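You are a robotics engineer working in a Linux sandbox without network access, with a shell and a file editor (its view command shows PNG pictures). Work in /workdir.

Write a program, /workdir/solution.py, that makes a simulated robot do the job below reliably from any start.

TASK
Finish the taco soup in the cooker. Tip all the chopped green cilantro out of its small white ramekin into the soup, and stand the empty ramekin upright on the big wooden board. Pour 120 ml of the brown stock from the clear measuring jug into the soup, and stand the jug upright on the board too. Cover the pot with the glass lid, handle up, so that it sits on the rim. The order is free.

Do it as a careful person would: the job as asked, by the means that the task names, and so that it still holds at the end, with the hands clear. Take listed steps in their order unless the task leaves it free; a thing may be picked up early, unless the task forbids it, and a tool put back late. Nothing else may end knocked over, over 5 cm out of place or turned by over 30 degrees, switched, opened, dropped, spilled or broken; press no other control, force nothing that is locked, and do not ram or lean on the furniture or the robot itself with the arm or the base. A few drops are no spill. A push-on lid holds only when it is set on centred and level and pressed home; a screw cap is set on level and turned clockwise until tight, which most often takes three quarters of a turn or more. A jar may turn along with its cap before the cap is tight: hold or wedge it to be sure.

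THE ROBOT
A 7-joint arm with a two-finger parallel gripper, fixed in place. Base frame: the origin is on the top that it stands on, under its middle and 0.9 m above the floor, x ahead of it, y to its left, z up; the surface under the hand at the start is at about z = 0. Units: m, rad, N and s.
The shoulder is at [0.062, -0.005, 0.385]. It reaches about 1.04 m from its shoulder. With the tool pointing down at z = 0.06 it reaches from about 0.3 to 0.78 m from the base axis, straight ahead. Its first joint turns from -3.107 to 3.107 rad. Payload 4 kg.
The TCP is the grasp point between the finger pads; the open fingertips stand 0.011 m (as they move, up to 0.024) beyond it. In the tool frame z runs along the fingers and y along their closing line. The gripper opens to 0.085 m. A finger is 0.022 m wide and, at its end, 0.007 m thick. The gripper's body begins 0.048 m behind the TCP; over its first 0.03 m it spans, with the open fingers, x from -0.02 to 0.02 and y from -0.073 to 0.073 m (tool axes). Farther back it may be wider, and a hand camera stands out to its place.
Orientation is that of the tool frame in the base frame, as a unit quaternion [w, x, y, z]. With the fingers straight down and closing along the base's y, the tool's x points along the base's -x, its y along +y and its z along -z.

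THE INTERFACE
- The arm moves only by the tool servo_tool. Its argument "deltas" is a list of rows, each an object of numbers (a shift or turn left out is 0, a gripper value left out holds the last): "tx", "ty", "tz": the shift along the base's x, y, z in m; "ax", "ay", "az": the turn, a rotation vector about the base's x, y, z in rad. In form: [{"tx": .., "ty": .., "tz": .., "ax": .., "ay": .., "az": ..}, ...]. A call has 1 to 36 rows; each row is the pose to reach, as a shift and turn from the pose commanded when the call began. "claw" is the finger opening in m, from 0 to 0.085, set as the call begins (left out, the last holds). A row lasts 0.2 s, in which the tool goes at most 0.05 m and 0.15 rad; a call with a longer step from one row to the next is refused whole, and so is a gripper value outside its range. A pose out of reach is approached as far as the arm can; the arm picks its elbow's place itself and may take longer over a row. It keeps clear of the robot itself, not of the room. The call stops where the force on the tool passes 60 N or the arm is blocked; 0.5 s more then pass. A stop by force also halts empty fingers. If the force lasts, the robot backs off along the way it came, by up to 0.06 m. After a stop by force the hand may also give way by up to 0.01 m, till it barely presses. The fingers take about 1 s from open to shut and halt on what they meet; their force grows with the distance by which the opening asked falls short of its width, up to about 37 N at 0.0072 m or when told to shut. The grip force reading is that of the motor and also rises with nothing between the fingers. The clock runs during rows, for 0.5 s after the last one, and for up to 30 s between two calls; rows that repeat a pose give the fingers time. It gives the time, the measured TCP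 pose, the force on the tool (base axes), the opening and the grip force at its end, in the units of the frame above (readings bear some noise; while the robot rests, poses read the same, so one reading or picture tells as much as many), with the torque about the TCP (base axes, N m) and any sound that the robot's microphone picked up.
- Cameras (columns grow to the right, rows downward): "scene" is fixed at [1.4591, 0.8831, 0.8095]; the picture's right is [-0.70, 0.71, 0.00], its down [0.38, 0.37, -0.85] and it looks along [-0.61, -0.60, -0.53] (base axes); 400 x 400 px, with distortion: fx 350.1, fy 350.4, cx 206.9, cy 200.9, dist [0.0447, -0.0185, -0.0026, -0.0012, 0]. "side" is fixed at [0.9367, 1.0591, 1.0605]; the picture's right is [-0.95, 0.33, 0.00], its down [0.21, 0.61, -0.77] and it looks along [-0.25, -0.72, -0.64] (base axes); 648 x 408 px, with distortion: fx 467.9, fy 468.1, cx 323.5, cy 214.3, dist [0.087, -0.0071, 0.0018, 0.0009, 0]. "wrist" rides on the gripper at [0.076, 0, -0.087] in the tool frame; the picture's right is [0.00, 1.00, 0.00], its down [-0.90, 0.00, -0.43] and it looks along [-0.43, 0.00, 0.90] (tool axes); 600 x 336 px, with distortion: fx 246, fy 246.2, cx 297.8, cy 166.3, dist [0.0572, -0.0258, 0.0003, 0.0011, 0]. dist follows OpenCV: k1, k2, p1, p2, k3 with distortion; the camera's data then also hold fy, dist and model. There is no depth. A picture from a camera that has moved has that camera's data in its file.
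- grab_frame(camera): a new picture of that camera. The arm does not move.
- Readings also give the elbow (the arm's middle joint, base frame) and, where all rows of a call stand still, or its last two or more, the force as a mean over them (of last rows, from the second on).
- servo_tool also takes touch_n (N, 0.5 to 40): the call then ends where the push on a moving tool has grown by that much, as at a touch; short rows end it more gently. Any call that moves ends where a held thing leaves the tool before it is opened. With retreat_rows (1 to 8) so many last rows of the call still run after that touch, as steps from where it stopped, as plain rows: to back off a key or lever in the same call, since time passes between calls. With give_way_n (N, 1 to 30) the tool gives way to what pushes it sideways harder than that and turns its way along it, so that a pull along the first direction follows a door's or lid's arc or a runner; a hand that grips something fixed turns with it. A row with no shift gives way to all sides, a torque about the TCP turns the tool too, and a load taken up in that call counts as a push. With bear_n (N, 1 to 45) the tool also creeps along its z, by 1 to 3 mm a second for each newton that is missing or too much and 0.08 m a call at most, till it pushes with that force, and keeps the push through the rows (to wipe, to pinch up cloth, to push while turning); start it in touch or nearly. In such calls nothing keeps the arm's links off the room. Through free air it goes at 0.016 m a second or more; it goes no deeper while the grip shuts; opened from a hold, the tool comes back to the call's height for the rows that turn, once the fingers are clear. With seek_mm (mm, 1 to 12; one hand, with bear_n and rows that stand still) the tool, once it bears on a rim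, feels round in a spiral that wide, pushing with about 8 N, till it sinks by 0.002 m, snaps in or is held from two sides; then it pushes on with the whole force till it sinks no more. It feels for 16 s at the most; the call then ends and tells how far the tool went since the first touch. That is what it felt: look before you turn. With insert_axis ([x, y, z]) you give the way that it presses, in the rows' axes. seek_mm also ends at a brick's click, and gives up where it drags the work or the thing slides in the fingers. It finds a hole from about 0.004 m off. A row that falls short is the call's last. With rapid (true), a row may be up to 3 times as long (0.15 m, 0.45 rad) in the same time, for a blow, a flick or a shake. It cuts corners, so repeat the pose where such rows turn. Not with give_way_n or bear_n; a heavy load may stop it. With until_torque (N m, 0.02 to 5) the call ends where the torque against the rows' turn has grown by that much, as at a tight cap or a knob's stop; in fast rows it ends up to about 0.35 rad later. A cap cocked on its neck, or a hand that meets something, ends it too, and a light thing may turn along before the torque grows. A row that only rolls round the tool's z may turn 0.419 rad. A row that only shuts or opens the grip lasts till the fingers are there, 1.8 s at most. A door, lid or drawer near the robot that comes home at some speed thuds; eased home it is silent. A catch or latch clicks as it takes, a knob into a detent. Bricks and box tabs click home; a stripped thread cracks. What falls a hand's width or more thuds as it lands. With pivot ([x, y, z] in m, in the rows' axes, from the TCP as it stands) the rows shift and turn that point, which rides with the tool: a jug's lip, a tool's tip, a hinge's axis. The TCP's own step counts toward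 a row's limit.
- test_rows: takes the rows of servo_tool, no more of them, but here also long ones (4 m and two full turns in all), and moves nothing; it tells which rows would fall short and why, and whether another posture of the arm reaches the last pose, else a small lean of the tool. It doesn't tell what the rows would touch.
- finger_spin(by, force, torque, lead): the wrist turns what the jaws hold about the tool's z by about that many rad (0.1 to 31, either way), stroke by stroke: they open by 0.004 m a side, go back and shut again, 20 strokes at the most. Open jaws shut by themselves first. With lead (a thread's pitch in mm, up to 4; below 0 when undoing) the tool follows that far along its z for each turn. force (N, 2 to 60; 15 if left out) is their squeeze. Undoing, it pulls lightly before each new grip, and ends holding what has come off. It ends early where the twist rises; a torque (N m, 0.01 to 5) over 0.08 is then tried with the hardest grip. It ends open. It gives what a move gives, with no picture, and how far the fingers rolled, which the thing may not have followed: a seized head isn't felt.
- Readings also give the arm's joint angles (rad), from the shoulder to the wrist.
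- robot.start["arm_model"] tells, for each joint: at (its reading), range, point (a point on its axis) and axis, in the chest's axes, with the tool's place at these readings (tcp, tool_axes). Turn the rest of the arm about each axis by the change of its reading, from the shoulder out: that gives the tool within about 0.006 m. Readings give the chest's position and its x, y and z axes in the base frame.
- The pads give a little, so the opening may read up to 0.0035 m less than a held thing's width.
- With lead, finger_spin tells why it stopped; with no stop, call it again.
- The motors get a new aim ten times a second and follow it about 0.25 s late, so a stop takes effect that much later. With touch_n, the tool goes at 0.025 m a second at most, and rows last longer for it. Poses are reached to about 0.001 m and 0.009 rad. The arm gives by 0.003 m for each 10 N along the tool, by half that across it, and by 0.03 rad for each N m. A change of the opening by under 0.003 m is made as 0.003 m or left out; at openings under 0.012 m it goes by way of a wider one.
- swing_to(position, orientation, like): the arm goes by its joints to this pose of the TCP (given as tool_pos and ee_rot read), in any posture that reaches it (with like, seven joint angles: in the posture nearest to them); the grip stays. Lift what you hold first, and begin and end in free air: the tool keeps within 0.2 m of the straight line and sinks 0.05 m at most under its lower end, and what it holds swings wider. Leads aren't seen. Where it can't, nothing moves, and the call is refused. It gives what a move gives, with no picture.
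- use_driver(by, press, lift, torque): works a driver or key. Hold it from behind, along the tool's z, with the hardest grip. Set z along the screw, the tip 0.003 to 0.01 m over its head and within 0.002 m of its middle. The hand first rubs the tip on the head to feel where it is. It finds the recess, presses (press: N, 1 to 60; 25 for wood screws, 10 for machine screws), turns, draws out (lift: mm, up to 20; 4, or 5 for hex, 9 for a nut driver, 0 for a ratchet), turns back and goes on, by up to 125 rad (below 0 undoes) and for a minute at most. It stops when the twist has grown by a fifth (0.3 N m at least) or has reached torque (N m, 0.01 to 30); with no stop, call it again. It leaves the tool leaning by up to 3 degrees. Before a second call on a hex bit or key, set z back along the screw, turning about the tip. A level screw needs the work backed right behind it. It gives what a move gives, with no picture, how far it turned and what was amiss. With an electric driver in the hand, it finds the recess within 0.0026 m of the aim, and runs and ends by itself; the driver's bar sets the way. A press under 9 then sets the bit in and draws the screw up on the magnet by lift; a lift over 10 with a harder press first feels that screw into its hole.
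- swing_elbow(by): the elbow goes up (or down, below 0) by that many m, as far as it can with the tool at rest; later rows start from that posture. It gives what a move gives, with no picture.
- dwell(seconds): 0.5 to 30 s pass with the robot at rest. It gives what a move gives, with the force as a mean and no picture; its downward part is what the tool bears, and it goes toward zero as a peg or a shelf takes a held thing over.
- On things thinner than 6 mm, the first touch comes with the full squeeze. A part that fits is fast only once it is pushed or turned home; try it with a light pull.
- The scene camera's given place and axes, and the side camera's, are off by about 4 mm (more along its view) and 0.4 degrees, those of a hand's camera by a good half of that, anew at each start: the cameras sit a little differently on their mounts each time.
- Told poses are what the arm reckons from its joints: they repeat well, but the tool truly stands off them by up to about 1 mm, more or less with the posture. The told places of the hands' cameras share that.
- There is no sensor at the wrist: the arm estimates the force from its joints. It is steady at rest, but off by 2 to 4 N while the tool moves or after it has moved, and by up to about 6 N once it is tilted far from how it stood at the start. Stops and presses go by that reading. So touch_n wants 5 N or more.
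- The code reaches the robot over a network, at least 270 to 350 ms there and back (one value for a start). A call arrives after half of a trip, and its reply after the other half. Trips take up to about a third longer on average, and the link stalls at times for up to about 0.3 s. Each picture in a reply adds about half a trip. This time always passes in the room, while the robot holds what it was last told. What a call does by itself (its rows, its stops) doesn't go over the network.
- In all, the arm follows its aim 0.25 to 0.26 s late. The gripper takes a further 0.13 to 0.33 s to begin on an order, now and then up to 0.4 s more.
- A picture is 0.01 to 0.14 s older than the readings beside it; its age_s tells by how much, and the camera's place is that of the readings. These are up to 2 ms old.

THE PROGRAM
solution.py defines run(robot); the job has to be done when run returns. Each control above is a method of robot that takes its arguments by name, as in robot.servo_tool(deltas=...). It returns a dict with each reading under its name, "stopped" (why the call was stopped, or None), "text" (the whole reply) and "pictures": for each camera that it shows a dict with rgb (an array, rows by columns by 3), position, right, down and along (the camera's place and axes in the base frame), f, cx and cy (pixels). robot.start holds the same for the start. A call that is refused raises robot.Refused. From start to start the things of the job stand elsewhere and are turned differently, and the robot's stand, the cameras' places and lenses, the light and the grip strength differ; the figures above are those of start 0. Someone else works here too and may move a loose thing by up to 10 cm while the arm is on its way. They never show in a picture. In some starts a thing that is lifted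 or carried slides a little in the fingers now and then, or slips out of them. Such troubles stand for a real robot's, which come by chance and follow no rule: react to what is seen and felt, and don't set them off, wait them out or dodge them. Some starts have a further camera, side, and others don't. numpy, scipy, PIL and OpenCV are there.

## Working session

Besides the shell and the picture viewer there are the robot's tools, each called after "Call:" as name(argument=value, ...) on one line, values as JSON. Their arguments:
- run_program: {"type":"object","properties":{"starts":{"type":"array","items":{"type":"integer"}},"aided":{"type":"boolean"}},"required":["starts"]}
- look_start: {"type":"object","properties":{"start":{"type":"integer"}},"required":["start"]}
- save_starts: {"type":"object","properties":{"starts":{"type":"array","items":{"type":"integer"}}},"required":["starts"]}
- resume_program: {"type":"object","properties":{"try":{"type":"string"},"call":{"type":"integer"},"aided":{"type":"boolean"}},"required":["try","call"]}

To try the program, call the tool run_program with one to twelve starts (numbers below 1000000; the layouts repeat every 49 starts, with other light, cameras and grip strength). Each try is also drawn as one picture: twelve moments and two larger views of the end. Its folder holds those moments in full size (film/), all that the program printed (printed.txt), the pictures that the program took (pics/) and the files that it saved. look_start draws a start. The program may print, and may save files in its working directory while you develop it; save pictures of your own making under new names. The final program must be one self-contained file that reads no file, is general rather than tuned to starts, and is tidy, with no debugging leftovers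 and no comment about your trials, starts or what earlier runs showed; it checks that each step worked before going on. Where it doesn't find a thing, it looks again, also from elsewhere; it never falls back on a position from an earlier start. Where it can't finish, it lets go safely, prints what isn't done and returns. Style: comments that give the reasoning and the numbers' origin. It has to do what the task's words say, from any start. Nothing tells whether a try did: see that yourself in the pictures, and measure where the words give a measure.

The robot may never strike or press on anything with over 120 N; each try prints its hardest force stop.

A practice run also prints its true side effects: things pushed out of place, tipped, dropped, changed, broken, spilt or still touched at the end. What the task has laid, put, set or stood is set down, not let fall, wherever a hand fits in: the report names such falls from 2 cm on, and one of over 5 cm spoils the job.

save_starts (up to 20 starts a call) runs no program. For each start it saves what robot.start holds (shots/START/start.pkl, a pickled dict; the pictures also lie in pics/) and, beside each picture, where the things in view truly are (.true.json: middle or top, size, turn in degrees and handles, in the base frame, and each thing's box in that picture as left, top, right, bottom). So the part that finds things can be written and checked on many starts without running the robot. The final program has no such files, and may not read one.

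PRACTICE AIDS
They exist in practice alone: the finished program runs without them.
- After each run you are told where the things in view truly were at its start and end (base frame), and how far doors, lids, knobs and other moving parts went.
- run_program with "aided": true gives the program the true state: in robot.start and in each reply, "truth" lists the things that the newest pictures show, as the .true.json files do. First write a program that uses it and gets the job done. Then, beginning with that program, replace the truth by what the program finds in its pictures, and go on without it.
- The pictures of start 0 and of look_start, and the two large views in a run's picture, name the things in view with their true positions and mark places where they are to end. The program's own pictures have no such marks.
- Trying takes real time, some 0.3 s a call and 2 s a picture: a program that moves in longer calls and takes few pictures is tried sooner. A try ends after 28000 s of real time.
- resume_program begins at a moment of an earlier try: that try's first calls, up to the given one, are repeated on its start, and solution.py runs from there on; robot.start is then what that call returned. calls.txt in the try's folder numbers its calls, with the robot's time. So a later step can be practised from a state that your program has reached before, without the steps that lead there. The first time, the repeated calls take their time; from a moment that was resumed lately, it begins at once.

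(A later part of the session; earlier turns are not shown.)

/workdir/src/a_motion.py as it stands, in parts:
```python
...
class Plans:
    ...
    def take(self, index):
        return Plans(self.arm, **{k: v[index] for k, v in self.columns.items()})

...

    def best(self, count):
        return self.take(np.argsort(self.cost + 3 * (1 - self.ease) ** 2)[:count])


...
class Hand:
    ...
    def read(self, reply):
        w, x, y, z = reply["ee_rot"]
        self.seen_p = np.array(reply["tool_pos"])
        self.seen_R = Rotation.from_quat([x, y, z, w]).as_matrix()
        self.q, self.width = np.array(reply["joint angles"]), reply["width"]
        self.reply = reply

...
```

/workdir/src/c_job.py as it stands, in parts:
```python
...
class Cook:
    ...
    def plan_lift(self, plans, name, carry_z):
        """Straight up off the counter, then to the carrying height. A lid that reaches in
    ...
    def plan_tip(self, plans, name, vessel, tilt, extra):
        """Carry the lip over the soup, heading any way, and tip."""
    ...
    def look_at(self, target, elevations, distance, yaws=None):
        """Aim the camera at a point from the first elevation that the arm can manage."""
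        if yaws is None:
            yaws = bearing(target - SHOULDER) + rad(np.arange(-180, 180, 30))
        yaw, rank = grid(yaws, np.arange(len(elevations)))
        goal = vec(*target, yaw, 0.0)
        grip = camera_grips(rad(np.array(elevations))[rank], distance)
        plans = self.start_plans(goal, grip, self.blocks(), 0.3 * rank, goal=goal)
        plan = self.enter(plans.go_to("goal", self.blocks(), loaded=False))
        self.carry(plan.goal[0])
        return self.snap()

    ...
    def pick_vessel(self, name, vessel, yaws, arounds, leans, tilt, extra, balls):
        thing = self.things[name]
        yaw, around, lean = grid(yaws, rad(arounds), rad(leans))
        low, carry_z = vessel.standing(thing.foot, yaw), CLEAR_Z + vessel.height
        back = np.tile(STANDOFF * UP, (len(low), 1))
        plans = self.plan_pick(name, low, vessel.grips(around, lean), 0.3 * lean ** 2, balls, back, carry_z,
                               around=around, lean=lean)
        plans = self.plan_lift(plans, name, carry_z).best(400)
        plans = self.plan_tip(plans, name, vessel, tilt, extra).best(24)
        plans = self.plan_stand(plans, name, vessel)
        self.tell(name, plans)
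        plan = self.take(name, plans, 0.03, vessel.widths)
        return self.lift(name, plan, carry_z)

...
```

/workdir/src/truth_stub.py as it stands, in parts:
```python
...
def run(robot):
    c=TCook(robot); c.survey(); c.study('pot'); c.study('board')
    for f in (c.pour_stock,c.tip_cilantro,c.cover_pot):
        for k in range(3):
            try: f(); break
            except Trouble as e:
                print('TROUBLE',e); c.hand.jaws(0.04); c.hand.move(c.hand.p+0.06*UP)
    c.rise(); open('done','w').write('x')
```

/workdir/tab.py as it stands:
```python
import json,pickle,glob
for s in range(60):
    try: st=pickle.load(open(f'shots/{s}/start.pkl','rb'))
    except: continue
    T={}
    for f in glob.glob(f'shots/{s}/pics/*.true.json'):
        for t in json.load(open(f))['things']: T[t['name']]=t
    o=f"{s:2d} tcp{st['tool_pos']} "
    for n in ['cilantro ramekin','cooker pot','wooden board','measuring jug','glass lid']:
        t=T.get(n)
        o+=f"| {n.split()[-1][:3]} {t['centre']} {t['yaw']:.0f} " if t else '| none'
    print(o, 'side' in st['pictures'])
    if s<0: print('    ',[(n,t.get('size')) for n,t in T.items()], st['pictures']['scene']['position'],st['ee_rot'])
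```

```bash
cd /workdir && sed -i 's/0.3 \* rank, goal=goal)/0.3 * rank, view=goal)/; s/plans.go_to("goal", self.blocks(), loaded=False)/plans.go_to("view", self.blocks(), loaded=False)/; s/self.carry(plan.goal\[0\])/self.carry(plan.view[0])/' src/c_job.py && cat src/a_motion.py src/c_job.py src/truth_stub.py > solution.py && time python3 fake.py 0 1 3 8 24 26 31 43
```

```text
== 0
jug 240 ease 1.00 cost 0.44 around -120 lean -42 [ 0.844 -0.136]
FAIL no clear way within the arm's reach [('tip_cilantro', 693), ('pick_vessel', 666), ('plan_stand', 558), ('go', 297)]
lid 235 ease 1.00 cost 0.22 around 278 lean 1 [ 0.55 -0.15]
   cpu 7.6 robot 204 worst 0.47
== 1
jug 984 ease 1.00 cost 0.38 around 135 lean 30 [0.179 0.539]
ramekin 269 ease 0.81 cost 0.61 around -150 lean 52 [-0.043  0.476]
lid 78 ease 1.00 cost 0.17 around 7 lean 28 [0.6 0.5]
   cpu 8.2 robot 273 worst 0.23
== 3
jug 1201 ease 1.00 cost 0.39 around 120 lean 15 [0.179 0.539]
ramekin 223 ease 0.85 cost 0.77 around -150 lean 52 [-0.076  0.424]
lid 34 ease 1.00 cost 0.32 around 352 lean 46 [0.6 0.5]
   cpu 8.3 robot 275 worst 0.23
== 8
jug 874 ease 1.00 cost 0.35 around 150 lean -30 [0.291 0.453]
ramekin 266 ease 0.81 cost 0.64 around -150 lean 52 [-0.043  0.476]
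lid 52 ease 0.94 cost 0.89 around 262 lean 38 [0.6 0.5]
   cpu 7.9 robot 273 worst 0.39
== 24
jug 181 ease 0.89 cost 0.49 around -135 lean 42 [ 0.994 -0.051]
FAIL no clear way within the arm's reach [('tip_cilantro', 693), ('pick_vessel', 666), ('plan_stand', 558), ('go', 297)]
lid 300 ease 1.00 cost 0.22 around 278 lean 1 [ 0.55 -0.15]
   cpu 6.0 robot 205 worst 0.39
== 26
jug 1756 ease 0.94 cost 0.49 around -105 lean -30 [ 0.444 -0.193]
ramekin 721 ease 0.85 cost 0.59 around -150 lean 52 [ 0.569 -0.047]
lid 81 ease 1.00 cost 0.58 around 248 lean 28 [ 0.5 -0.6]
   cpu 6.8 robot 275 worst 0.36
== 31
jug 1458 ease 0.79 cost 0.52 around -135 lean -42 [0.579 0.144]
ramekin 403 ease 0.85 cost 0.55 around -150 lean 52 [0.313 0.316]
lid 75 ease 1.00 cost 0.17 around 352 lean 28 [ 0.778 -0.07 ]
   cpu 6.6 robot 273 worst 0.11
== 43
jug 202 ease 1.00 cost 0.53 around 90 lean -42 [ 0.972 -0.145]
FAIL no clear way within the arm's reach [('tip_cilantro', 693), ('pick_vessel', 666), ('plan_stand', 558), ('go', 297)]
lid 199 ease 0.72 cost 0.35 around 82 lean 15 [ 0.55 -0.15]
   cpu 7.3 robot 207 worst 0.33
real	0m59.122s
user	0m58.694s
sys	0m0.537s
```

```bash
cd /workdir && sed -n 556,559p solution.py; python3 tab.py 2>/dev/null | head -60
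```

```text
        plans = plans.note(down=down, above=above, cost=plans.cost + crowding[spot] + 0.05 * abs(twist))
        plans = plans.go(above, blocks, around=True)
        plans = plans.go(plans.down + [0, 0, STANDOFF, 0, 0], blocks)
        return plans.go_to("down", blocks)
 0 tcp[0.3835, 0.198, 0.5522] | ram [0.588, 0.103, 0.023] 140 | pot [0.55, -0.15, 0.14] 180 | boa [1.027, -0.044, 0.016] -177 | jug [0.902, 0.358, 0.073] 66 | lid [0.051, 0.385, 0.04] 1  True
 1 tcp[0.2475, 0.3878, 0.4399] | ram [0.769, 0.263, 0.023] 20 | pot [0.6, 0.5, 0.14] 0 | boa [0.123, 0.393, 0.016] 3 | jug [0.533, -0.038, 0.073] -124 | lid [0.9, 0.02, 0.04] 0  True
 2 tcp[0.3638, -0.2812, 0.5201] | ram [0.619, 0.123, 0.023] 95 | pot [0.55, -0.15, 0.14] 180 | boa [1.027, -0.044, 0.016] -177 | jug [0.875, 0.362, 0.073] -49 | lid [0.112, 0.347, 0.04] 166  True
 3 tcp[0.3605, 0.1082, 0.5084] | ram [0.539, 0.241, 0.023] -32 | pot [0.6, 0.5, 0.14] 0 | boa [0.123, 0.393, 0.016] 3 | jug [0.329, -0.064, 0.073] 86 | lid [0.973, -0.038, 0.04] 4  True
 4 tcp[0.448, 0.0781, 0.496] | ram [0.6, 0.111, 0.023] 52 | pot [0.55, -0.15, 0.14] 180 | boa [1.027, -0.044, 0.016] -177 | jug [0.801, 0.379, 0.073] 113 | lid [0.083, 0.36, 0.04] 179  True
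 5 tcp[0.2451, 0.285, 0.4905] | ram [0.582, 0.189, 0.023] 80 | pot [0.55, 0.5, 0.14] 0 | boa [0.073, 0.393, 0.016] 3 | jug [0.541, -0.054, 0.073] -12 | lid [0.943, 0.002, 0.04] 24  True
 6 tcp[0.3277, 0.2687, 0.5353] | ram [0.507, 0.134, 0.023] 155 | pot [0.55, -0.15, 0.14] 180 | boa [1.027, -0.044, 0.016] -177 | jug [0.886, 0.345, 0.073] -17 | lid [0.25, 0.33, 0.04] 180  True
 7 tcp[0.2335, 0.3739, 0.4746] | ram [0.477, 0.174, 0.023] -61 | pot [0.5, 0.5, 0.14] 0 | boa [0.023, 0.393, 0.016] 3 | jug [0.335, -0.082, 0.073] -173 | lid [0.983, -0.022, 0.04] 13  True
 8 tcp[0.185, 0.3273, 0.5005] | ram [0.714, 0.246, 0.023] -119 | pot [0.6, 0.5, 0.14] 0 | boa [0.123, 0.393, 0.016] 3 | jug [0.588, -0.035, 0.073] -161 | lid [0.969, -0.022, 0.04] 89  True
 9 tcp[0.3754, -0.0263, 0.561] | ram [0.514, 0.19, 0.023] -107 | pot [0.6, 0.5, 0.14] 0 | boa [0.123, 0.393, 0.016] 3 | jug [0.512, 0.018, 0.073] -153 | lid [0.9, 0.02, 0.04] 0  True
10 tcp[0.2197, 0.305, 0.5328] | ram [0.682, 0.238, 0.023] 172 | pot [0.6, 0.5, 0.14] 0 | boa [0.123, 0.393, 0.016] 3 | jug [0.646, -0.03, 0.073] 78 | lid [0.918, -0.01, 0.04] 6  True
11 tcp[0.3572, 0.1193, 0.5218] | ram [0.6, 0.207, 0.023] 39 | pot [0.6, 0.5, 0.14] 0 | boa [0.123, 0.393, 0.016] 3 | jug [0.392, 0.026, 0.073] -118 | lid [0.9, 0.02, 0.04] 0  True
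12 tcp[0.4745, 0.1766, 0.4651] | ram [0.6, 0.115, 0.023] -25 | pot [0.55, -0.15, 0.14] -180 | boa [1.027, -0.043, 0.016] -177 | jug [0.794, 0.312, 0.073] 34 | lid [0.082, 0.323, 0.04] 170  True
13 tcp[0.3454, -0.1499, 0.5345] | ram [0.506, 0.159, 0.023] -127 | pot [0.55, -0.15, 0.14] 180 | boa [1.027, -0.044, 0.016] -177 | jug [0.926, 0.335, 0.073] -24 | lid [0.25, 0.33, 0.04] 180  True
14 tcp[0.1846, 0.4285, 0.4398] | ram [0.609, 0.195, 0.023] 48 | pot [0.55, 0.5, 0.14] 0 | boa [0.073, 0.393, 0.016] 3 | jug [0.495, -0.024, 0.073] -15 | lid [0.907, -0.009, 0.04] 99  True
15 tcp[0.2459, 0.2849, 0.5565] | ram [0.603, 0.174, 0.023] -87 | pot [0.65, 0.5, 0.14] 0 | boa [0.173, 0.393, 0.016] 3 | jug [0.464, -0.062, 0.073] 114 | lid [0.974, 0.011, 0.04] 4  True
16 tcp[0.3761, -0.0152, 0.4993] | ram [0.501, 0.097, 0.023] -168 | pot [0.55, -0.15, 0.14] 180 | boa [1.027, -0.044, 0.016] -177 | jug [0.872, 0.37, 0.073] -75 | lid [0.06, 0.339, 0.04] -158  True
17 tcp[0.1953, 0.3218, 0.4908] | ram [0.601, 0.257, 0.023] 157 | pot [0.6, 0.5, 0.14] 0 | boa [0.123, 0.393, 0.016] 3 | jug [0.547, 0.029, 0.073] -60 | lid [0.988, 0.013, 0.04] 177  True
18 tcp[0.232, 0.2958, 0.509] | ram [0.552, 0.173, 0.023] 24 | pot [0.5, 0.5, 0.14] 0 | boa [0.023, 0.393, 0.016] 3 | jug [0.521, -0.008, 0.073] 66 | lid [0.931, 0.018, 0.04] -17  True
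19 tcp[0.2855, 0.3099, 0.4937] | ram [0.463, 0.109, 0.023] -141 | pot [0.55, -0.15, 0.14] 180 | boa [1.027, -0.044, 0.016] -177 | jug [0.698, 0.301, 0.073] 27 | lid [0.115, 0.346, 0.04] -99  True
20 tcp[0.3082, -0.2159, 0.5287] | ram [0.638, 0.152, 0.023] -130 | pot [0.55, -0.15, 0.14] 180 | boa [1.027, -0.044, 0.016] -177 | jug [0.778, 0.39, 0.073] -160 | lid [0.193, 0.341, 0.04] -86  True
21 tcp[0.3764, 0.1965, 0.4629] | ram [0.759, 0.243, 0.023] -93 | pot [0.6, 0.5, 0.14] 0 | boa [0.123, 0.393, 0.016] 3 | jug [0.398, -0.03, 0.073] 43 | lid [0.782, -0.041, 0.04] 176  True
22 tcp[0.4408, 0.131, 0.481] | ram [0.653, 0.251, 0.023] 18 | pot [0.6, 0.5, 0.14] 0 | boa [0.123, 0.393, 0.016] 3 | jug [0.544, 0.004, 0.073] 144 | lid [0.968, -0.008, 0.04] 14  True
23 tcp[0.3723, -0.0548, 0.5456] | ram [0.608, 0.168, 0.023] 85 | pot [0.5, 0.5, 0.14] 0 | boa [0.023, 0.393, 0.016] 3 | jug [0.324, -0.027, 0.073] 142 | lid [0.96, -0.009, 0.04] 102  True
24 tcp[0.4064, -0.154, 0.4726] | ram [0.328, 0.078, 0.023] -5 | pot [0.55, -0.15, 0.14] -180 | boa [1.027, -0.043, 0.016] -177 | jug [0.908, 0.359, 0.073] -128 | lid [0.141, 0.362, 0.04] -13  True
25 tcp[0.4229, 0.1262, 0.5137] | ram [0.53, -0.22, 0.023] -131 | pot [0.707, 0.0, 0.14] -45 | boa [0.294, 0.262, 0.016] -42 | jug [0.155, -0.261, 0.073] -42 | lid [0.686, -0.662, 0.04] -53  True
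26 tcp[0.3447, -0.1495, 0.561] | ram [0.262, -0.779, 0.023] 85 | pot [0.5, -0.6, 0.14] -90 | boa [0.393, -0.123, 0.016] -87 | jug [-0.001, -0.251, 0.073] 171 | lid [-0.018, -0.842, 0.04] -1  True
27 tcp[0.3643, -0.0931, 0.5608] | ram [0.782, 0.241, 0.023] 117 | pot [0.65, 0.5, 0.14] 0 | boa [0.173, 0.393, 0.016] 3 | jug [0.522, -0.043, 0.073] -164 | lid [0.933, -0.01, 0.04] 5  True
28 tcp[0.3727, 0.0557, 0.5486] | ram [0.457, 0.238, 0.023] -159 | pot [0.55, 0.5, 0.14] 0 | boa [0.073, 0.393, 0.016] 3 | jug [0.34, 0.038, 0.073] -20 | lid [0.896, -0.003, 0.04] 88  True
29 tcp[0.376, -0.0106, 0.5031] | ram [0.402, -0.082, 0.023] 33 | pot [0.636, 0.071, 0.14] -45 | boa [0.224, 0.333, 0.016] -42 | jug [0.256, -0.224, 0.073] 156 | lid [0.635, -0.637, 0.04] 128  True
30 tcp[0.3679, 0.0828, 0.5178] | ram [0.508, 0.125, 0.023] 1 | pot [0.55, -0.15, 0.14] 180 | boa [1.027, -0.044, 0.016] -177 | jug [0.818, 0.354, 0.073] -58 | lid [0.151, 0.358, 0.04] -172  True
31 tcp[0.2755, -0.2564, 0.4916] | ram [0.554, -0.272, 0.023] 4 | pot [0.778, -0.07, 0.14] -45 | boa [0.365, 0.191, 0.016] -42 | jug [0.183, -0.21, 0.073] 100 | lid [0.651, -0.622, 0.04] -45  True
32 tcp[0.3718, 0.2706, 0.5114] | ram [0.753, 0.225, 0.023] -99 | pot [0.7, 0.5, 0.14] 0 | boa [0.223, 0.393, 0.016] 3 | jug [0.312, 0.044, 0.073] 15 | lid [0.944, -0.009, 0.04] -91  True
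33 tcp[0.4398, 0.1368, 0.4849] | ram [0.357, 0.101, 0.023] 24 | pot [0.55, -0.15, 0.14] 180 | boa [1.027, -0.044, 0.016] -177 | jug [0.923, 0.319, 0.073] -144 | lid [0.165, 0.321, 0.04] 174  True
34 tcp[0.3872, 0.2479, 0.4753] | ram [0.406, -0.165, 0.023] -36 | pot [0.636, 0.071, 0.14] -45 | boa [0.224, 0.333, 0.016] -42 | jug [0.209, -0.273, 0.073] -157 | lid [0.603, -0.602, 0.04] -21  True
35 tcp[0.3633, 0.2814, 0.4859] | ram [0.474, 0.096, 0.023] 33 | pot [0.55, -0.15, 0.14] 180 | boa [1.027, -0.044, 0.016] -177 | jug [0.756, 0.382, 0.073] -147 | lid [0.134, 0.322, 0.04] 176  True
36 tcp[0.2096, 0.3122, 0.5234] | ram [0.558, 0.236, 0.023] -53 | pot [0.55, 0.5, 0.14] 0 | boa [0.073, 0.393, 0.016] 3 | jug [0.401, 0.03, 0.073] 72 | lid [0.871, 0.007, 0.04] -176  True
37 tcp[0.3726, 0.0494, 0.5134] | ram [0.528, 0.191, 0.023] -30 | pot [0.55, -0.15, 0.14] 180 | boa [1.027, -0.044, 0.016] -177 | jug [0.727, 0.4, 0.073] -84 | lid [0.127, 0.35, 0.04] -172  True
38 tcp[0.3929, 0.1662, 0.5299] | ram [0.552, 0.211, 0.023] -176 | pot [0.55, 0.5, 0.14] 0 | boa [0.073, 0.393, 0.016] 3 | jug [0.571, 0.025, 0.073] 164 | lid [0.925, -0.031, 0.04] -10  True
39 tcp[0.3675, 0.2764, 0.5183] | ram [0.549, 0.185, 0.023] -59 | pot [0.55, 0.5, 0.14] 0 | boa [0.073, 0.393, 0.016] 3 | jug [0.325, 0.002, 0.073] -127 | lid [0.916, 0.035, 0.04] 1  True
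40 tcp[0.3541, -0.2934, 0.4932] | ram [0.417, 0.111, 0.023] 85 | pot [0.55, -0.15, 0.14] 180 | boa [1.027, -0.044, 0.016] -177 | jug [0.895, 0.312, 0.073] -70 | lid [0.101, 0.347, 0.04] -150  True
41 tcp[0.3737, -0.2279, 0.4697] | ram [0.361, 0.101, 0.023] 153 | pot [0.55, -0.15, 0.14] -180 | boa [1.027, -0.043, 0.016] -177 | jug [0.932, 0.321, 0.073] 72 | lid [0.145, 0.367, 0.04] -177  True
42 tcp[0.36, 0.1107, 0.5295] | ram [0.515, 0.186, 0.023] -33 | pot [0.5, 0.5, 0.14] 0 | boa [0.023, 0.393, 0.016] 3 | jug [0.444, -0.033, 0.073] 146 | lid [0.849, 0.014, 0.04] 84  True
43 tcp[0.3373, 0.1668, 0.5584] | ram [0.516, 0.171, 0.023] 105 | pot [0.55, -0.15, 0.14] 180 | boa [1.027, -0.044, 0.016] -177 | jug [0.901, 0.331, 0.073] -149 | lid [0.119, 0.32, 0.04] 93  True
44 tcp[0.2024, 0.3171, 0.5199] | ram [0.729, 0.237, 0.023] -106 | pot [0.55, 0.5, 0.14] 0 | boa [0.073, 0.393, 0.016] 3 | jug [0.504, -0.035, 0.073] -38 | lid [0.85, 0.02, 0.04] 0  True
45 tcp[0.3763, -0.0118, 0.509] | ram [0.519, 0.135, 0.023] 6 | pot [0.55, -0.15, 0.14] 180 | boa [1.027, -0.044, 0.016] -177 | jug [0.792, 0.394, 0.073] 156 | lid [0.136, 0.338, 0.04] -170  True
46 tcp[0.3761, 0.0203, 0.4624] | ram [0.564, 0.119, 0.023] 163 | pot [0.55, -0.15, 0.14] 180 | boa [1.027, -0.044, 0.016] -177 | jug [0.913, 0.343, 0.073] -24 | lid [0.105, 0.363, 0.04] -17  True
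47 tcp[0.3605, 0.1071, 0.5582] | ram [0.595, -0.259, 0.023] 114 | pot [0.778, -0.07, 0.14] -45 | boa [0.365, 0.191, 0.016] -42 | jug [0.126, -0.251, 0.073] 143 | lid [0.589, -0.633, 0.04] 143  True
48 tcp[0.3614, 0.3413, 0.4644] | ram [0.544, 0.194, 0.023] -92 | pot [0.65, 0.5, 0.14] 0 | boa [0.173, 0.393, 0.016] 3 | jug [0.356, -0.075, 0.073] -167 | lid [0.793, -0.046, 0.04] 179  True
49 tcp[0.3464, -0.1458, 0.5595] | ram [0.588, 0.103, 0.023] 140 | pot [0.55, -0.15, 0.14] -180 | boa [1.027, -0.043, 0.016] -177 | jug [0.902, 0.358, 0.073] 66 | lid [0.051, 0.385, 0.04] 1  True
50 tcp[0.3585, 0.1147, 0.5436] | ram [0.769, 0.263, 0.023] 20 | pot [0.6, 0.5, 0.14] 0 | boa [0.123, 0.393, 0.016] 3 | jug [0.533, -0.038, 0.073] -124 | lid [0.9, 0.02, 0.04] 0  True
51 tcp[0.2843, 0.3089, 0.4732] | ram [0.619, 0.123, 0.023] 95 | pot [0.55, -0.15, 0.14] 180 | boa [1.027, -0.044, 0.016] -177 | jug [0.875, 0.362, 0.073] -49 | lid [0.112, 0.347, 0.04] 166  True
52 tcp[0.1495, 0.3453, 0.4814] | ram [0.539, 0.241, 0.023] -32 | pot [0.6, 0.5, 0.14] 0 | boa [0.123, 0.393, 0.016] 3 | jug [0.329, -0.064, 0.073] 86 | lid [0.973, -0.038, 0.04] 4  True
53 tcp[0.4226, 0.1814, 0.5356] | ram [0.6, 0.111, 0.023] 52 | pot [0.55, -0.15, 0.14] 180 | boa [1.027, -0.044, 0.016] -177 | jug [0.801, 0.379, 0.073] 113 | lid [0.083, 0.36, 0.04] 179  True
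54 tcp[0.2105, 0.3121, 0.4624] | ram [0.582, 0.189, 0.023] 80 | pot [0.55, 0.5, 0.14] 0 | boa [0.073, 0.393, 0.016] 3 | jug [0.541, -0.054, 0.073] -13 | lid [0.943, 0.002, 0.04] 24  True
55 tcp[0.4321, -0.07, 0.5042] | ram [0.507, 0.134, 0.023] 155 | pot [0.55, -0.15, 0.14] -180 | boa [1.027, -0.043, 0.016] -177 | jug [0.886, 0.346, 0.073] -17 | lid [0.25, 0.33, 0.04] -180  True
56 tcp[0.1813, 0.3295, 0.5355] | ram [0.477, 0.174, 0.023] -61 | pot [0.5, 0.5, 0.14] 0 | boa [0.023, 0.393, 0.016] 3 | jug [0.335, -0.082, 0.073] -173 | lid [0.983, -0.022, 0.04] 13  True
57 tcp[0.1984, 0.3196, 0.5337] | ram [0.714, 0.246, 0.023] -119 | pot [0.6, 0.5, 0.14] 0 | boa [0.123, 0.393, 0.016] 3 | jug [0.588, -0.035, 0.073] -161 | lid [0.969, -0.022, 0.04] 89  True
58 tcp[0.3499, 0.2981, 0.492] | ram [0.514, 0.19, 0.023] -107 | pot [0.6, 0.5, 0.14] 0 | boa [0.123, 0.393, 0.016] 3 | jug [0.512, 0.018, 0.073] -153 | lid [0.9, 0.02, 0.04] 0  True
59 tcp[0.1071, 0.3605, 0.5448] | ram [0.682, 0.238, 0.023] 172 | pot [0.6, 0.5, 0.14] 0 | boa [0.123, 0.393, 0.016] 3 | jug [0.646, -0.03, 0.073] 78 | lid [0.918, -0.01, 0.04] 6  True
```

View /workdir/start0/pics/000_side.png

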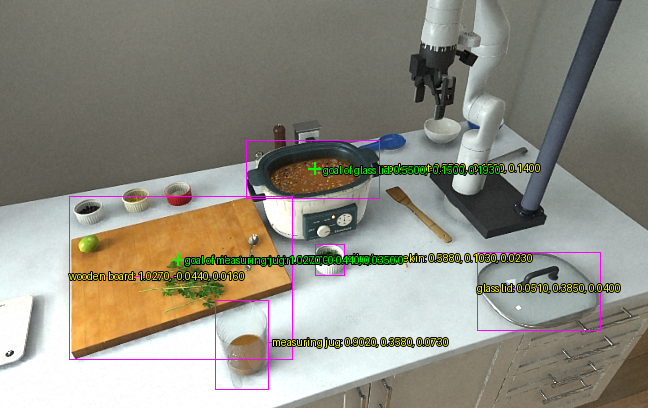

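```bash
cd /workdir && python3 - <<'E'
import re
s=open('src/a_motion.py').read()
s=s.replace('''    def best(self, count):
        return self.take(np.argsort(self.cost + 3 * (1 - self.ease) ** 2)[:count])
''','''    def best(self, count, each=None):
        """The count best plans; if a column is named, only one for each value in it."""
        order = np.argsort(self.cost + 3 * (1 - self.ease) ** 2)
        if each:
            order = order[np.sort(np.unique(self.columns[each][order], True)[1])]
        return self.take(order[:count])
''')
open('src/a_motion.py','w').write(s)
s=open('src/c_job.py').read()
s=s.replace("around=around, lean=lean)\n        plans = self.plan_lift(plans, name, carry_z).best(400)\n        plans = self.plan_tip(plans, name, vessel, tilt, extra).best(24)",
"around=around, lean=lean, kind=around + 100 * lean)\n        plans = self.plan_lift(plans, name, carry_z).best(500)\n        plans = self.plan_tip(plans, name, vessel, tilt, extra).best(36, each=\"kind\")")
open('src/c_job.py','w').write(s)
E
cat src/a_motion.py src/c_job.py src/truth_stub.py > solution.py && (python3 fake.py $(seq 0 24) > /tmp/f1.txt & python3 fake.py $(seq 25 48) > /tmp/f2.txt; wait; cat /tmp/f1.txt /tmp/f2.txt | tr '\n' '|' | sed 's/|==/\n==/g; s/around/a/g; s/ease/e/g; s/cost/c/g; s/lean/l/g; s/  */ /g')
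```

```text
== 0|jug 96 e 1.00 c 0.44 a -120 l -42 [ 0.844 -0.136]|FAIL no clear way within the arm's reach [('tip_cilantro', 697), ('pick_vessel', 670), ('plan_stand', 562), ('go', 297)]|lid 235 e 1.00 c 0.22 a 278 l 1 [ 0.55 -0.15]| cpu 7.8 robot 204 worst 0.47
== 1|jug 1209 e 1.00 c 0.38 a 135 l 30 [0.179 0.539]|ramekin 35 e 0.85 c 0.73 a -150 l 52 [-0.076 0.424]|lid 78 e 1.00 c 0.17 a 7 l 28 [0.6 0.5]| cpu 9.8 robot 273 worst 0.23
== 2|jug 64 e 0.96 c 0.53 a 120 l 42 [ 0.919 -0.044]|FAIL no clear way within the arm's reach [('tip_cilantro', 697), ('pick_vessel', 670), ('plan_stand', 562), ('go', 297)]|lid 289 e 0.96 c 0.28 a 158 l 15 [ 0.55 -0.15]| cpu 7.1 robot 205 worst 0.36
== 3|jug 1264 e 1.00 c 0.39 a 120 l 15 [0.179 0.539]|ramekin 23 e 0.85 c 0.77 a -150 l 52 [-0.076 0.424]|lid 34 e 1.00 c 0.32 a 352 l 46 [0.6 0.5]| cpu 9.2 robot 275 worst 0.23
== 4|jug 142 e 1.00 c 0.38 a -120 l -30 [ 0.854 -0.154]|FAIL no clear way within the arm's reach [('tip_cilantro', 697), ('pick_vessel', 670), ('plan_stand', 562), ('go', 297)]|lid 249 e 0.91 c 0.22 a 98 l 1 [ 0.55 -0.15]| cpu 8.2 robot 203 worst 0.40
== 5|jug 1640 e 1.00 c 0.27 a 150 l 15 [0.135 0.547]|ramekin 68 e 0.72 c 0.68 a 150 l -52 [-0.063 0.527]|lid 48 e 1.00 c 0.27 a 352 l 38 [0.55 0.5 ]| cpu 10.9 robot 273 worst 0.36
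== 6|jug 83 e 1.00 c 0.60 a 135 l 42 [ 0.917 -0.045]|FAIL no clear way within the arm's reach [('tip_cilantro', 697), ('pick_vessel', 670), ('plan_stand', 562), ('go', 297)]|lid 381 e 1.00 c 0.14 a 98 l 1 [ 0.55 -0.15]| cpu 8.1 robot 205 worst 0.39
== 7|jug 1496 e 0.79 c 0.36 a -60 l 1 [0.021 0.434]|ramekin 105 e 0.94 c 0.73 a -120 l 52 [0.019 0.556]|lid 21 e 1.00 c 0.36 a 352 l 46 [0.5 0.5]| cpu 9.8 robot 275 worst 0.36
== 8|jug 1188 e 0.86 c 0.36 a -75 l 30 [0.291 0.453]|ramekin 25 e 0.85 c 0.75 a -150 l 52 [-0.076 0.424]|lid 52 e 0.94 c 0.89 a 262 l 38 [0.6 0.5]| cpu 9.6 robot 273 worst 0.32
== 9|jug 975 e 0.93 c 0.45 a 135 l 15 [0.178 0.538]|ramekin 40 e 0.85 c 0.79 a -150 l 52 [-0.076 0.424]|lid 78 e 1.00 c 0.17 a 7 l 28 [0.6 0.5]| cpu 9.7 robot 273 worst 0.23
== 10|jug 1368 e 0.96 c 0.28 a -150 l -15 [0.29 0.452]|ramekin 37 e 0.85 c 0.65 a -150 l 52 [-0.076 0.424]|lid 58 e 1.00 c 0.17 a 352 l 28 [0.6 0.5]| cpu 11.3 robot 272 worst 0.45
== 11|jug 1279 e 0.83 c 0.44 a -60 l 30 [0.275 0.439]|ramekin 23 e 0.85 c 0.76 a -150 l 52 [-0.076 0.424]|lid 78 e 1.00 c 0.17 a 7 l 28 [0.6 0.5]| cpu 10.4 robot 272 worst 0.33
== 12|jug 215 e 0.98 c 0.38 a -120 l -30 [ 0.843 -0.132]|FAIL no clear way within the arm's reach [('tip_cilantro', 697), ('pick_vessel', 670), ('plan_stand', 562), ('go', 297)]|lid 228 e 0.98 c 0.33 a 38 l 15 [ 0.55 -0.15]| cpu 10.7 robot 205 worst 0.42
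== 13|jug 49 e 1.00 c 0.56 a 120 l 42 [ 0.925 -0.042]|FAIL no clear way within the arm's reach [('tip_cilantro', 697), ('pick_vessel', 670), ('plan_stand', 562), ('go', 297)]|lid 381 e 1.00 c 0.14 a 98 l 1 [ 0.55 -0.15]| cpu 7.9 robot 204 worst 0.39
== 14|jug 1704 e 1.00 c 0.27 a 150 l 15 [0.137 0.549]|ramekin 67 e 0.82 c 0.77 a -150 l 52 [-0.126 0.424]|lid 117 e 0.89 c 0.52 a 232 l 28 [0.55 0.5 ]| cpu 10.7 robot 274 worst 0.37
== 15|jug 861 e 1.00 c 0.30 a -120 l -30 [0.316 0.434]|ramekin 37 e 0.85 c 0.67 a -150 l 52 [-0.026 0.424]|lid 32 e 1.00 c 0.31 a 352 l 46 [0.65 0.5 ]| cpu 10.0 robot 274 worst 0.38
== 16|jug 53 e 0.94 c 0.55 a 150 l 42 [ 0.95 -0.037]|FAIL no clear way within the arm's reach [('tip_cilantro', 697), ('pick_vessel', 670), ('plan_stand', 562), ('go', 297)]|lid 241 e 1.00 c 0.32 a 7 l 15 [ 0.55 -0.15]| cpu 7.2 robot 208 worst 0.47
== 17|jug 1535 e 0.94 c 0.30 a 60 l -30 [0.202 0.561]|ramekin 16 e 0.85 c 0.73 a -150 l 52 [-0.076 0.424]|lid 27 e 1.00 c 0.34 a 188 l 46 [0.6 0.5]| cpu 11.6 robot 272 worst 0.23
== 18|jug 1500 e 1.00 c 0.32 a -60 l -15 [-0.037 0.422]|ramekin 85 e 0.91 c 0.92 a -120 l 52 [0.061 0.518]|lid 74 e 1.00 c 0.27 a 352 l 38 [0.5 0.5]| cpu 12.5 robot 274 worst 0.40
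== 19|jug 184 e 1.00 c 0.39 a -105 l -30 [ 0.841 -0.125]|FAIL no clear way within the arm's reach [('tip_cilantro', 697), ('pick_vessel', 670), ('plan_stand', 562), ('go', 297)]|lid 323 e 0.85 c 0.31 a 322 l 1 [ 0.55 -0.15]| cpu 11.8 robot 204 worst 0.22
== 20|jug 271 e 0.93 c 0.42 a -120 l 42 [ 0.956 -0.056]|FAIL no clear way within the arm's reach [('tip_cilantro', 697), ('pick_vessel', 670), ('plan_stand', 562), ('go', 297)]|lid 296 e 0.94 c 0.23 a 262 l 1 [ 0.55 -0.15]| cpu 10.4 robot 204 worst 0.38
== 21|jug 1136 e 1.00 c 0.33 a 150 l 15 [0.189 0.551]|ramekin 36 e 0.85 c 0.73 a -150 l 52 [-0.076 0.424]|lid 153 e 1.00 c 0.14 a 188 l 15 [0.6 0.5]| cpu 9.1 robot 273 worst 0.23
== 22|jug 1142 e 0.96 c 0.26 a -135 l -30 [0.295 0.457]|ramekin 19 e 0.85 c 0.66 a -150 l 52 [-0.076 0.424]|lid 28 e 1.00 c 0.33 a 352 l 46 [0.6 0.5]| cpu 9.6 robot 273 worst 0.41
== 23|jug 1663 e 1.00 c 0.39 a 60 l 15 [-0.059 0.43 ]|ramekin 95 e 0.95 c 0.76 a -120 l 52 [0.019 0.556]|lid 65 e 1.00 c 0.83 a 248 l 38 [0.5 0.5]| cpu 10.0 robot 274 worst 0.41
== 24|jug 115 e 0.89 c 0.49 a -135 l 42 [ 0.994 -0.051]|FAIL no clear way within the arm's reach [('tip_cilantro', 697), ('pick_vessel', 670), ('plan_stand', 562), ('go', 297)]|lid 300 e 1.00 c 0.22 a 278 l 1 [ 0.55 -0.15]| cpu 5.8 robot 205 worst 0.39
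== 25|jug 1870 e 1.00 c 0.43 a 135 l -30 [0.316 0.294]|ramekin 104 e 0.48 c 0.51 a 120 l -40 [0.162 0.351]|lid 48 e 1.00 c 0.32 a 352 l 46 [0.707 0. ]| cpu 9.5 robot 276 worst 0.24
== 26|jug 1550 e 0.94 c 0.49 a -105 l -30 [ 0.444 -0.193]|ramekin 138 e 0.78 c 0.61 a -150 l 52 [ 0.569 -0.047]|lid 81 e 1.00 c 0.58 a 248 l 28 [ 0.5 -0.6]| cpu 6.9 robot 275 worst 0.36
== 27|jug 572 e 0.88 c 0.42 a -60 l 30 [0.359 0.5 ]|ramekin 28 e 0.85 c 0.76 a -150 l 52 [-0.024 0.384]|lid 51 e 1.00 c 0.25 a 352 l 38 [0.65 0.5 ]| cpu 7.5 robot 273 worst 0.41
== 28|jug 1555 e 1.00 c 0.39 a -135 l 30 [-0.123 0.493]|ramekin 45 e 0.67 c 0.73 a 150 l -52 [0.198 0.54 ]|lid 129 e 1.00 c 0.53 a 292 l 28 [0.55 0.5 ]| cpu 9.4 robot 274 worst 0.19
== 29|jug 2034 e 0.89 c 0.33 a -60 l 1 [0.257 0.443]|ramekin 184 e 0.89 c 0.90 a -120 l 52 [0.305 0.41 ]|lid 112 e 1.00 c 0.19 a 188 l 28 [0.636 0.071]| cpu 9.7 robot 273 worst 0.33
== 30|jug 107 e 1.00 c 0.55 a 120 l 42 [ 0.929 -0.04 ]|FAIL no clear way within the arm's reach [('tip_cilantro', 697), ('pick_vessel', 670), ('plan_stand', 562), ('go', 297)]|lid 311 e 0.99 c 0.20 a 98 l 1 [ 0.55 -0.15]| cpu 7.8 robot 205 worst 0.42
== 31|jug 2376 e 0.79 c 0.52 a -135 l -42 [0.579 0.144]|ramekin 82 e 0.85 c 0.55 a -150 l 52 [0.313 0.316]|lid 75 e 1.00 c 0.17 a 352 l 28 [ 0.778 -0.07 ]| cpu 9.3 robot 273 worst 0.11
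== 32|jug 275 e 1.00 c 0.82 a 150 l -52 [0.298 0.568]|ramekin 39 e 0.69 c 0.71 a 150 l -52 [0.109 0.527]|lid 37 e 1.00 c 0.85 a 68 l 38 [0.7 0.5]| cpu 6.8 robot 275 worst 0.32
== 33|jug 119 e 0.88 c 0.49 a -120 l 42 [ 1.008 -0.066]|FAIL no clear way within the arm's reach [('tip_cilantro', 697), ('pick_vessel', 670), ('plan_stand', 562), ('go', 297)]|lid 306 e 1.00 c 0.28 a 142 l 15 [ 0.55 -0.15]| cpu 7.5 robot 205 worst 0.39
== 34|jug 2028 e 0.91 c 0.31 a -60 l -1 [0.174 0.553]|ramekin 135 e 0.67 c 0.75 a -120 l 52 [-0.034 0.393]|lid 150 e 1.00 c 0.21 a 352 l 28 [0.636 0.071]| cpu 11.7 robot 277 worst 0.34
== 35|jug 223 e 0.90 c 0.43 a -135 l 42 [ 0.943 -0.047]|FAIL no clear way within the arm's reach [('tip_cilantro', 697), ('pick_vessel', 670), ('plan_stand', 562), ('go', 297)]|lid 296 e 1.00 c 0.29 a 142 l 15 [ 0.55 -0.15]| cpu 10.7 robot 205 worst 0.43
== 36|jug 1273 e 1.00 c 0.35 a 150 l 15 [0.14 0.552]|ramekin 69 e 0.72 c 0.68 a 150 l -52 [-0.063 0.527]|lid 110 e 1.00 c 0.27 a 172 l 28 [0.55 0.5 ]| cpu 11.3 robot 273 worst 0.36
== 37|jug 214 e 0.95 c 0.48 a 135 l 42 [ 0.925 -0.042]|FAIL no clear way within the arm's reach [('tip_cilantro', 697), ('pick_vessel', 670), ('plan_stand', 562), ('go', 297)]|lid 290 e 0.86 c 0.21 a 98 l 1 [ 0.55 -0.15]| cpu 10.9 robot 205 worst 0.38
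== 38|jug 1461 e 1.00 c 0.25 a -150 l -15 [0.237 0.448]|ramekin 58 e 0.71 c 0.69 a -150 l 52 [-0.126 0.424]|lid 87 e 1.00 c 0.26 a 352 l 38 [0.55 0.5 ]| cpu 10.5 robot 273 worst 0.42
== 39|jug 1323 e 0.78 c 0.40 a -60 l 30 [0.244 0.456]|ramekin 57 e 0.72 c 0.68 a 150 l -52 [-0.063 0.527]|lid 84 e 1.00 c 0.26 a 352 l 28 [0.55 0.5 ]| cpu 9.8 robot 272 worst 0.33
== 40|jug 40 e 1.00 c 0.54 a 135 l 42 [ 0.944 -0.037]|FAIL no clear way within the arm's reach [('tip_cilantro', 697), ('pick_vessel', 670), ('plan_stand', 562), ('go', 297)]|lid 285 e 0.96 c 0.33 a 112 l 15 [ 0.55 -0.15]| cpu 7.1 robot 206 worst 0.44
== 41|jug 78 e 1.00 c 0.43 a -120 l -42 [ 0.847 -0.141]|FAIL no clear way within the arm's reach [('tip_cilantro', 697), ('pick_vessel', 670), ('plan_stand', 562), ('go', 297)]|lid 304 e 1.00 c 0.20 a 98 l 1 [ 0.55 -0.15]| cpu 6.3 robot 203 worst 0.45
== 42|jug 1606 e 1.00 c 0.26 a -120 l -15 [-0.032 0.5 ]|ramekin 101 e 0.95 c 0.78 a -120 l 52 [0.019 0.556]|lid 194 e 1.00 c 0.30 a 292 l 15 [0.5 0.5]| cpu 11.2 robot 273 worst 0.38
== 43|jug 141 e 1.00 c 0.53 a 90 l -42 [ 0.972 -0.145]|FAIL no clear way within the arm's reach [('tip_cilantro', 697), ('pick_vessel', 670), ('plan_stand', 562), ('go', 297)]|lid 199 e 0.72 c 0.35 a 82 l 15 [ 0.55 -0.15]| cpu 9.0 robot 207 worst 0.33
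== 44|jug 1596 e 1.00 c 0.23 a 60 l -15 [0.132 0.543]|ramekin 66 e 0.76 c 0.65 a -150 l 52 [-0.126 0.424]|lid 140 e 1.00 c 0.11 a 7 l 15 [0.55 0.5 ]| cpu 10.8 robot 273 worst 0.42
== 45|jug 193 e 1.00 c 0.41 a 135 l -30 [ 0.965 -0.155]|FAIL no clear way within the arm's reach [('tip_cilantro', 697), ('pick_vessel', 670), ('plan_stand', 562), ('go', 297)]|lid 296 e 0.99 c 0.28 a 142 l 15 [ 0.55 -0.15]| cpu 9.2 robot 203 worst 0.43
== 46|jug 63 e 1.00 c 0.56 a 120 l 42 [ 0.925 -0.042]|FAIL no clear way within the arm's reach [('tip_cilantro', 697), ('pick_vessel', 670), ('plan_stand', 562), ('go', 297)]|lid 299 e 0.96 c 0.24 a 278 l 1 [ 0.55 -0.15]| cpu 7.6 robot 206 worst 0.42
== 47|jug 2082 e 0.84 c 0.46 a 120 l 42 [0.53 0.255]|ramekin 107 e 0.85 c 0.63 a -150 l 52 [0.313 0.316]|lid 80 e 1.00 c 0.18 a 188 l 28 [ 0.778 -0.07 ]| cpu 8.9 robot 273 worst 0.11
== 48|jug 1002 e 0.77 c 0.53 a 135 l 30 [0.239 0.551]|ramekin 39 e 0.85 c 0.78 a -150 l 52 [-0.026 0.424]|lid 97 e 1.00 c 0.18 a 188 l 28 [0.65 0.5 ]| cpu 8.3 robot 274 worst 0.27|
```

```bash
cd /workdir && sed -i 's/c.pour_stock,c.tip_cilantro,c.cover_pot/c.tip_cilantro,c.pour_stock,c.cover_pot/' src/truth_stub.py fake.py && cat > ff.sh <<'E'
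#!/bin/bash
# ff.sh starts... : offline planner test on two cores
cd /workdir; a=(); b=(); i=0
for s in "$@"; do if (( i++ % 2 )); then b+=($s); else a+=($s); fi; done
OMP_NUM_THREADS=1 python3 fake.py ${a[@]} > /tmp/f1.txt 2>&1 & OMP_NUM_THREADS=1 python3 fake.py ${b[@]} > /tmp/f2.txt 2>&1; wait
cat /tmp/f1.txt /tmp/f2.txt | tr '\n' '|' | sed "s/|==/\n==/g; s/around /a/g; s/ease /e/g; s/cost /c/g; s/lean /l/g; s/  */ /g; s/no clear way within the arm's reach//g; s/ramekin/ram/g; s/ robot [0-9]*//g" | sort -k2 -n
E
chmod +x ff.sh; cat src/a_motion.py src/c_job.py src/truth_stub.py > solution.py; ./ff.sh 0 2 4 6 12 13 16 19 20 24 30 33 35 37 40 41 43 45 46 1 5 7 32 25 26 31
```

```text
== 0|ram 35 e0.60 c0.74 a150 l-52 [ 1.003 -0.187]|jug 13 e1.00 c0.45 a-120 l-42 [ 0.802 -0.098]|lid 235 e1.00 c0.21 a278 l1 [ 0.55 -0.15]| cpu 7.9 worst 0.30
== 1|ram 130 e0.85 c0.49 a-150 l52 [0.248 0.54 ]|jug 637 e1.00 c0.48 a120 l15 [-0.042 0.428]|lid 78 e1.00 c0.17 a352 l28 [0.6 0.5]| cpu 8.8 worst 0.43
== 2|ram 41 e0.95 c0.55 a120 l-52 [ 0.921 -0.151]|FAIL  [('pour_stock', 680), ('pick_vessel', 670), ('plan_stand', 562), ('go', 297)]|lid 289 e0.96 c0.29 a158 l15 [ 0.55 -0.15]| cpu 7.2 worst 0.36
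== 4|ram 37 e0.60 c0.74 a150 l-52 [ 1.003 -0.187]|jug 21 e1.00 c0.39 a-135 l-30 [ 0.812 -0.116]|lid 249 e0.91 c0.21 a98 l1 [ 0.55 -0.15]| cpu 7.5 worst 0.30
== 5|ram 122 e0.76 c0.57 a150 l-52 [0.209 0.463]|jug 943 e1.00 c0.34 a150 l15 [-0.1 0.434]|lid 48 e1.00 c0.27 a352 l38 [0.55 0.5 ]| cpu 9.4 worst 0.37
== 6|ram 37 e0.95 c0.60 a120 l-52 [ 0.921 -0.151]|FAIL  [('pour_stock', 680), ('pick_vessel', 670), ('plan_stand', 562), ('go', 297)]|lid 381 e1.00 c0.14 a98 l1 [ 0.55 -0.15]| cpu 7.3 worst 0.39
== 7|ram 201 e0.94 c0.52 a-120 l52 [-0.143 0.476]|jug 1188 e0.79 c0.32 a-60 l1 [0.18 0.442]|lid 21 e1.00 c0.37 a352 l46 [0.5 0.5]| cpu 8.1 worst 0.27
== 12|ram 38 e0.62 c0.74 a150 l-52 [ 1.003 -0.186]|jug 37 e1.00 c0.40 a-105 l-30 [ 0.801 -0.094]|lid 228 e1.00 c0.33 a38 l15 [ 0.55 -0.15]| cpu 9.6 worst 0.30
== 13|ram 37 e0.95 c0.60 a120 l-52 [ 0.921 -0.151]|FAIL  [('pour_stock', 680), ('pick_vessel', 670), ('plan_stand', 562), ('go', 297)]|lid 381 e1.00 c0.14 a98 l1 [ 0.55 -0.15]| cpu 7.2 worst 0.39
== 16|ram 36 e0.95 c0.53 a120 l-52 [ 0.921 -0.151]|FAIL  [('pour_stock', 680), ('pick_vessel', 670), ('plan_stand', 562), ('go', 297)]|lid 241 e1.00 c0.32 a7 l15 [ 0.55 -0.15]| cpu 6.9 worst 0.42
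== 19|ram 34 e0.95 c0.62 a120 l-52 [ 0.921 -0.151]|FAIL  [('pour_stock', 680), ('pick_vessel', 670), ('plan_stand', 562), ('go', 297)]|lid 323 e0.85 c0.31 a322 l1 [ 0.55 -0.15]| cpu 11.6 worst 0.22
== 20|ram 41 e0.95 c0.55 a120 l-52 [ 0.921 -0.151]|FAIL  [('pour_stock', 680), ('pick_vessel', 670), ('plan_stand', 562), ('go', 297)]|lid 296 e0.94 c0.23 a262 l1 [ 0.55 -0.15]| cpu 9.7 worst 0.38
== 24|ram 30 e0.84 c0.61 a120 l-52 [ 0.921 -0.15 ]|FAIL  [('pour_stock', 680), ('pick_vessel', 670), ('plan_stand', 562), ('go', 297)]|lid 300 e1.00 c0.23 a278 l1 [ 0.55 -0.15]| cpu 5.8 worst 0.40
== 25|ram 369 e0.95 c0.56 a-120 l52 [0.242 0.446]|jug 1332 e1.00 c0.40 a135 l-30 [0.435 0.187]|lid 48 e1.00 c0.32 a352 l46 [0.707 0. ]| cpu 8.5 worst 0.31
== 26|ram 218 e0.85 c0.55 a-150 l52 [ 0.58 -0.246]|jug 1153 e0.94 c0.50 a-105 l-30 [0.433 0.007]|lid 81 e1.00 c0.53 a248 l28 [ 0.5 -0.6]| cpu 6.4 worst 0.22
== 30|ram 38 e0.95 c0.60 a120 l-52 [ 0.921 -0.151]|FAIL  [('pour_stock', 680), ('pick_vessel', 670), ('plan_stand', 562), ('go', 297)]|lid 311 e0.99 c0.21 a98 l1 [ 0.55 -0.15]| cpu 7.6 worst 0.42
== 31|ram 217 e0.87 c0.62 a150 l-52 [0.548 0.173]|jug 1563 e0.79 c0.56 a-135 l-42 [0.487 0.281]|lid 75 e1.00 c0.17 a352 l28 [ 0.778 -0.07 ]| cpu 7.6 worst 0.32|
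== 32|ram 116 e0.95 c0.72 a150 l-52 [0.309 0.538]|jug 140 e1.00 c0.83 a150 l-52 [0.098 0.558]|lid 37 e1.00 c0.85 a68 l38 [0.7 0.5]| cpu 5.9 worst 0.36
== 33|ram 38 e0.83 c0.65 a120 l-52 [ 0.921 -0.151]|FAIL  [('pour_stock', 680), ('pick_vessel', 670), ('plan_stand', 562), ('go', 297)]|lid 306 e1.00 c0.29 a142 l15 [ 0.55 -0.15]| cpu 7.0 worst 0.42
== 35|ram 37 e0.95 c0.53 a120 l-52 [ 0.921 -0.151]|FAIL  [('pour_stock', 680), ('pick_vessel', 670), ('plan_stand', 562), ('go', 297)]|lid 296 e1.00 c0.29 a142 l15 [ 0.55 -0.15]| cpu 9.8 worst 0.42
== 37|ram 41 e0.89 c0.59 a120 l-52 [ 0.921 -0.151]|FAIL  [('pour_stock', 680), ('pick_vessel', 670), ('plan_stand', 562), ('go', 297)]|lid 290 e0.86 c0.21 a98 l1 [ 0.55 -0.15]| cpu 9.8 worst 0.38
== 40|ram 37 e0.95 c0.63 a120 l-52 [ 0.921 -0.151]|FAIL  [('pour_stock', 680), ('pick_vessel', 670), ('plan_stand', 562), ('go', 297)]|lid 285 e1.00 c0.33 a352 l15 [ 0.55 -0.15]| cpu 6.6 worst 0.42
== 41|ram 40 e0.87 c0.65 a120 l-52 [ 0.921 -0.15 ]|FAIL  [('pour_stock', 680), ('pick_vessel', 670), ('plan_stand', 562), ('go', 297)]|lid 304 e1.00 c0.21 a98 l1 [ 0.55 -0.15]| cpu 6.4 worst 0.42
== 43|ram 37 e0.92 c0.60 a120 l-52 [ 0.921 -0.151]|FAIL  [('pour_stock', 680), ('pick_vessel', 670), ('plan_stand', 562), ('go', 297)]|lid 199 e0.72 c0.35 a82 l15 [ 0.55 -0.15]| cpu 8.2 worst 0.33
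== 45|ram 37 e0.95 c0.60 a120 l-52 [ 0.921 -0.151]|FAIL  [('pour_stock', 680), ('pick_vessel', 670), ('plan_stand', 562), ('go', 297)]|lid 296 e0.99 c0.28 a142 l15 [ 0.55 -0.15]| cpu 8.1 worst 0.41
== 46|ram 35 e0.60 c0.74 a150 l-52 [ 1.003 -0.187]|jug 3 e0.59 c0.61 a105 l42 [ 0.802 -0.098]|lid 299 e0.96 c0.24 a278 l1 [ 0.55 -0.15]| cpu 7.6 worst 0.30
```

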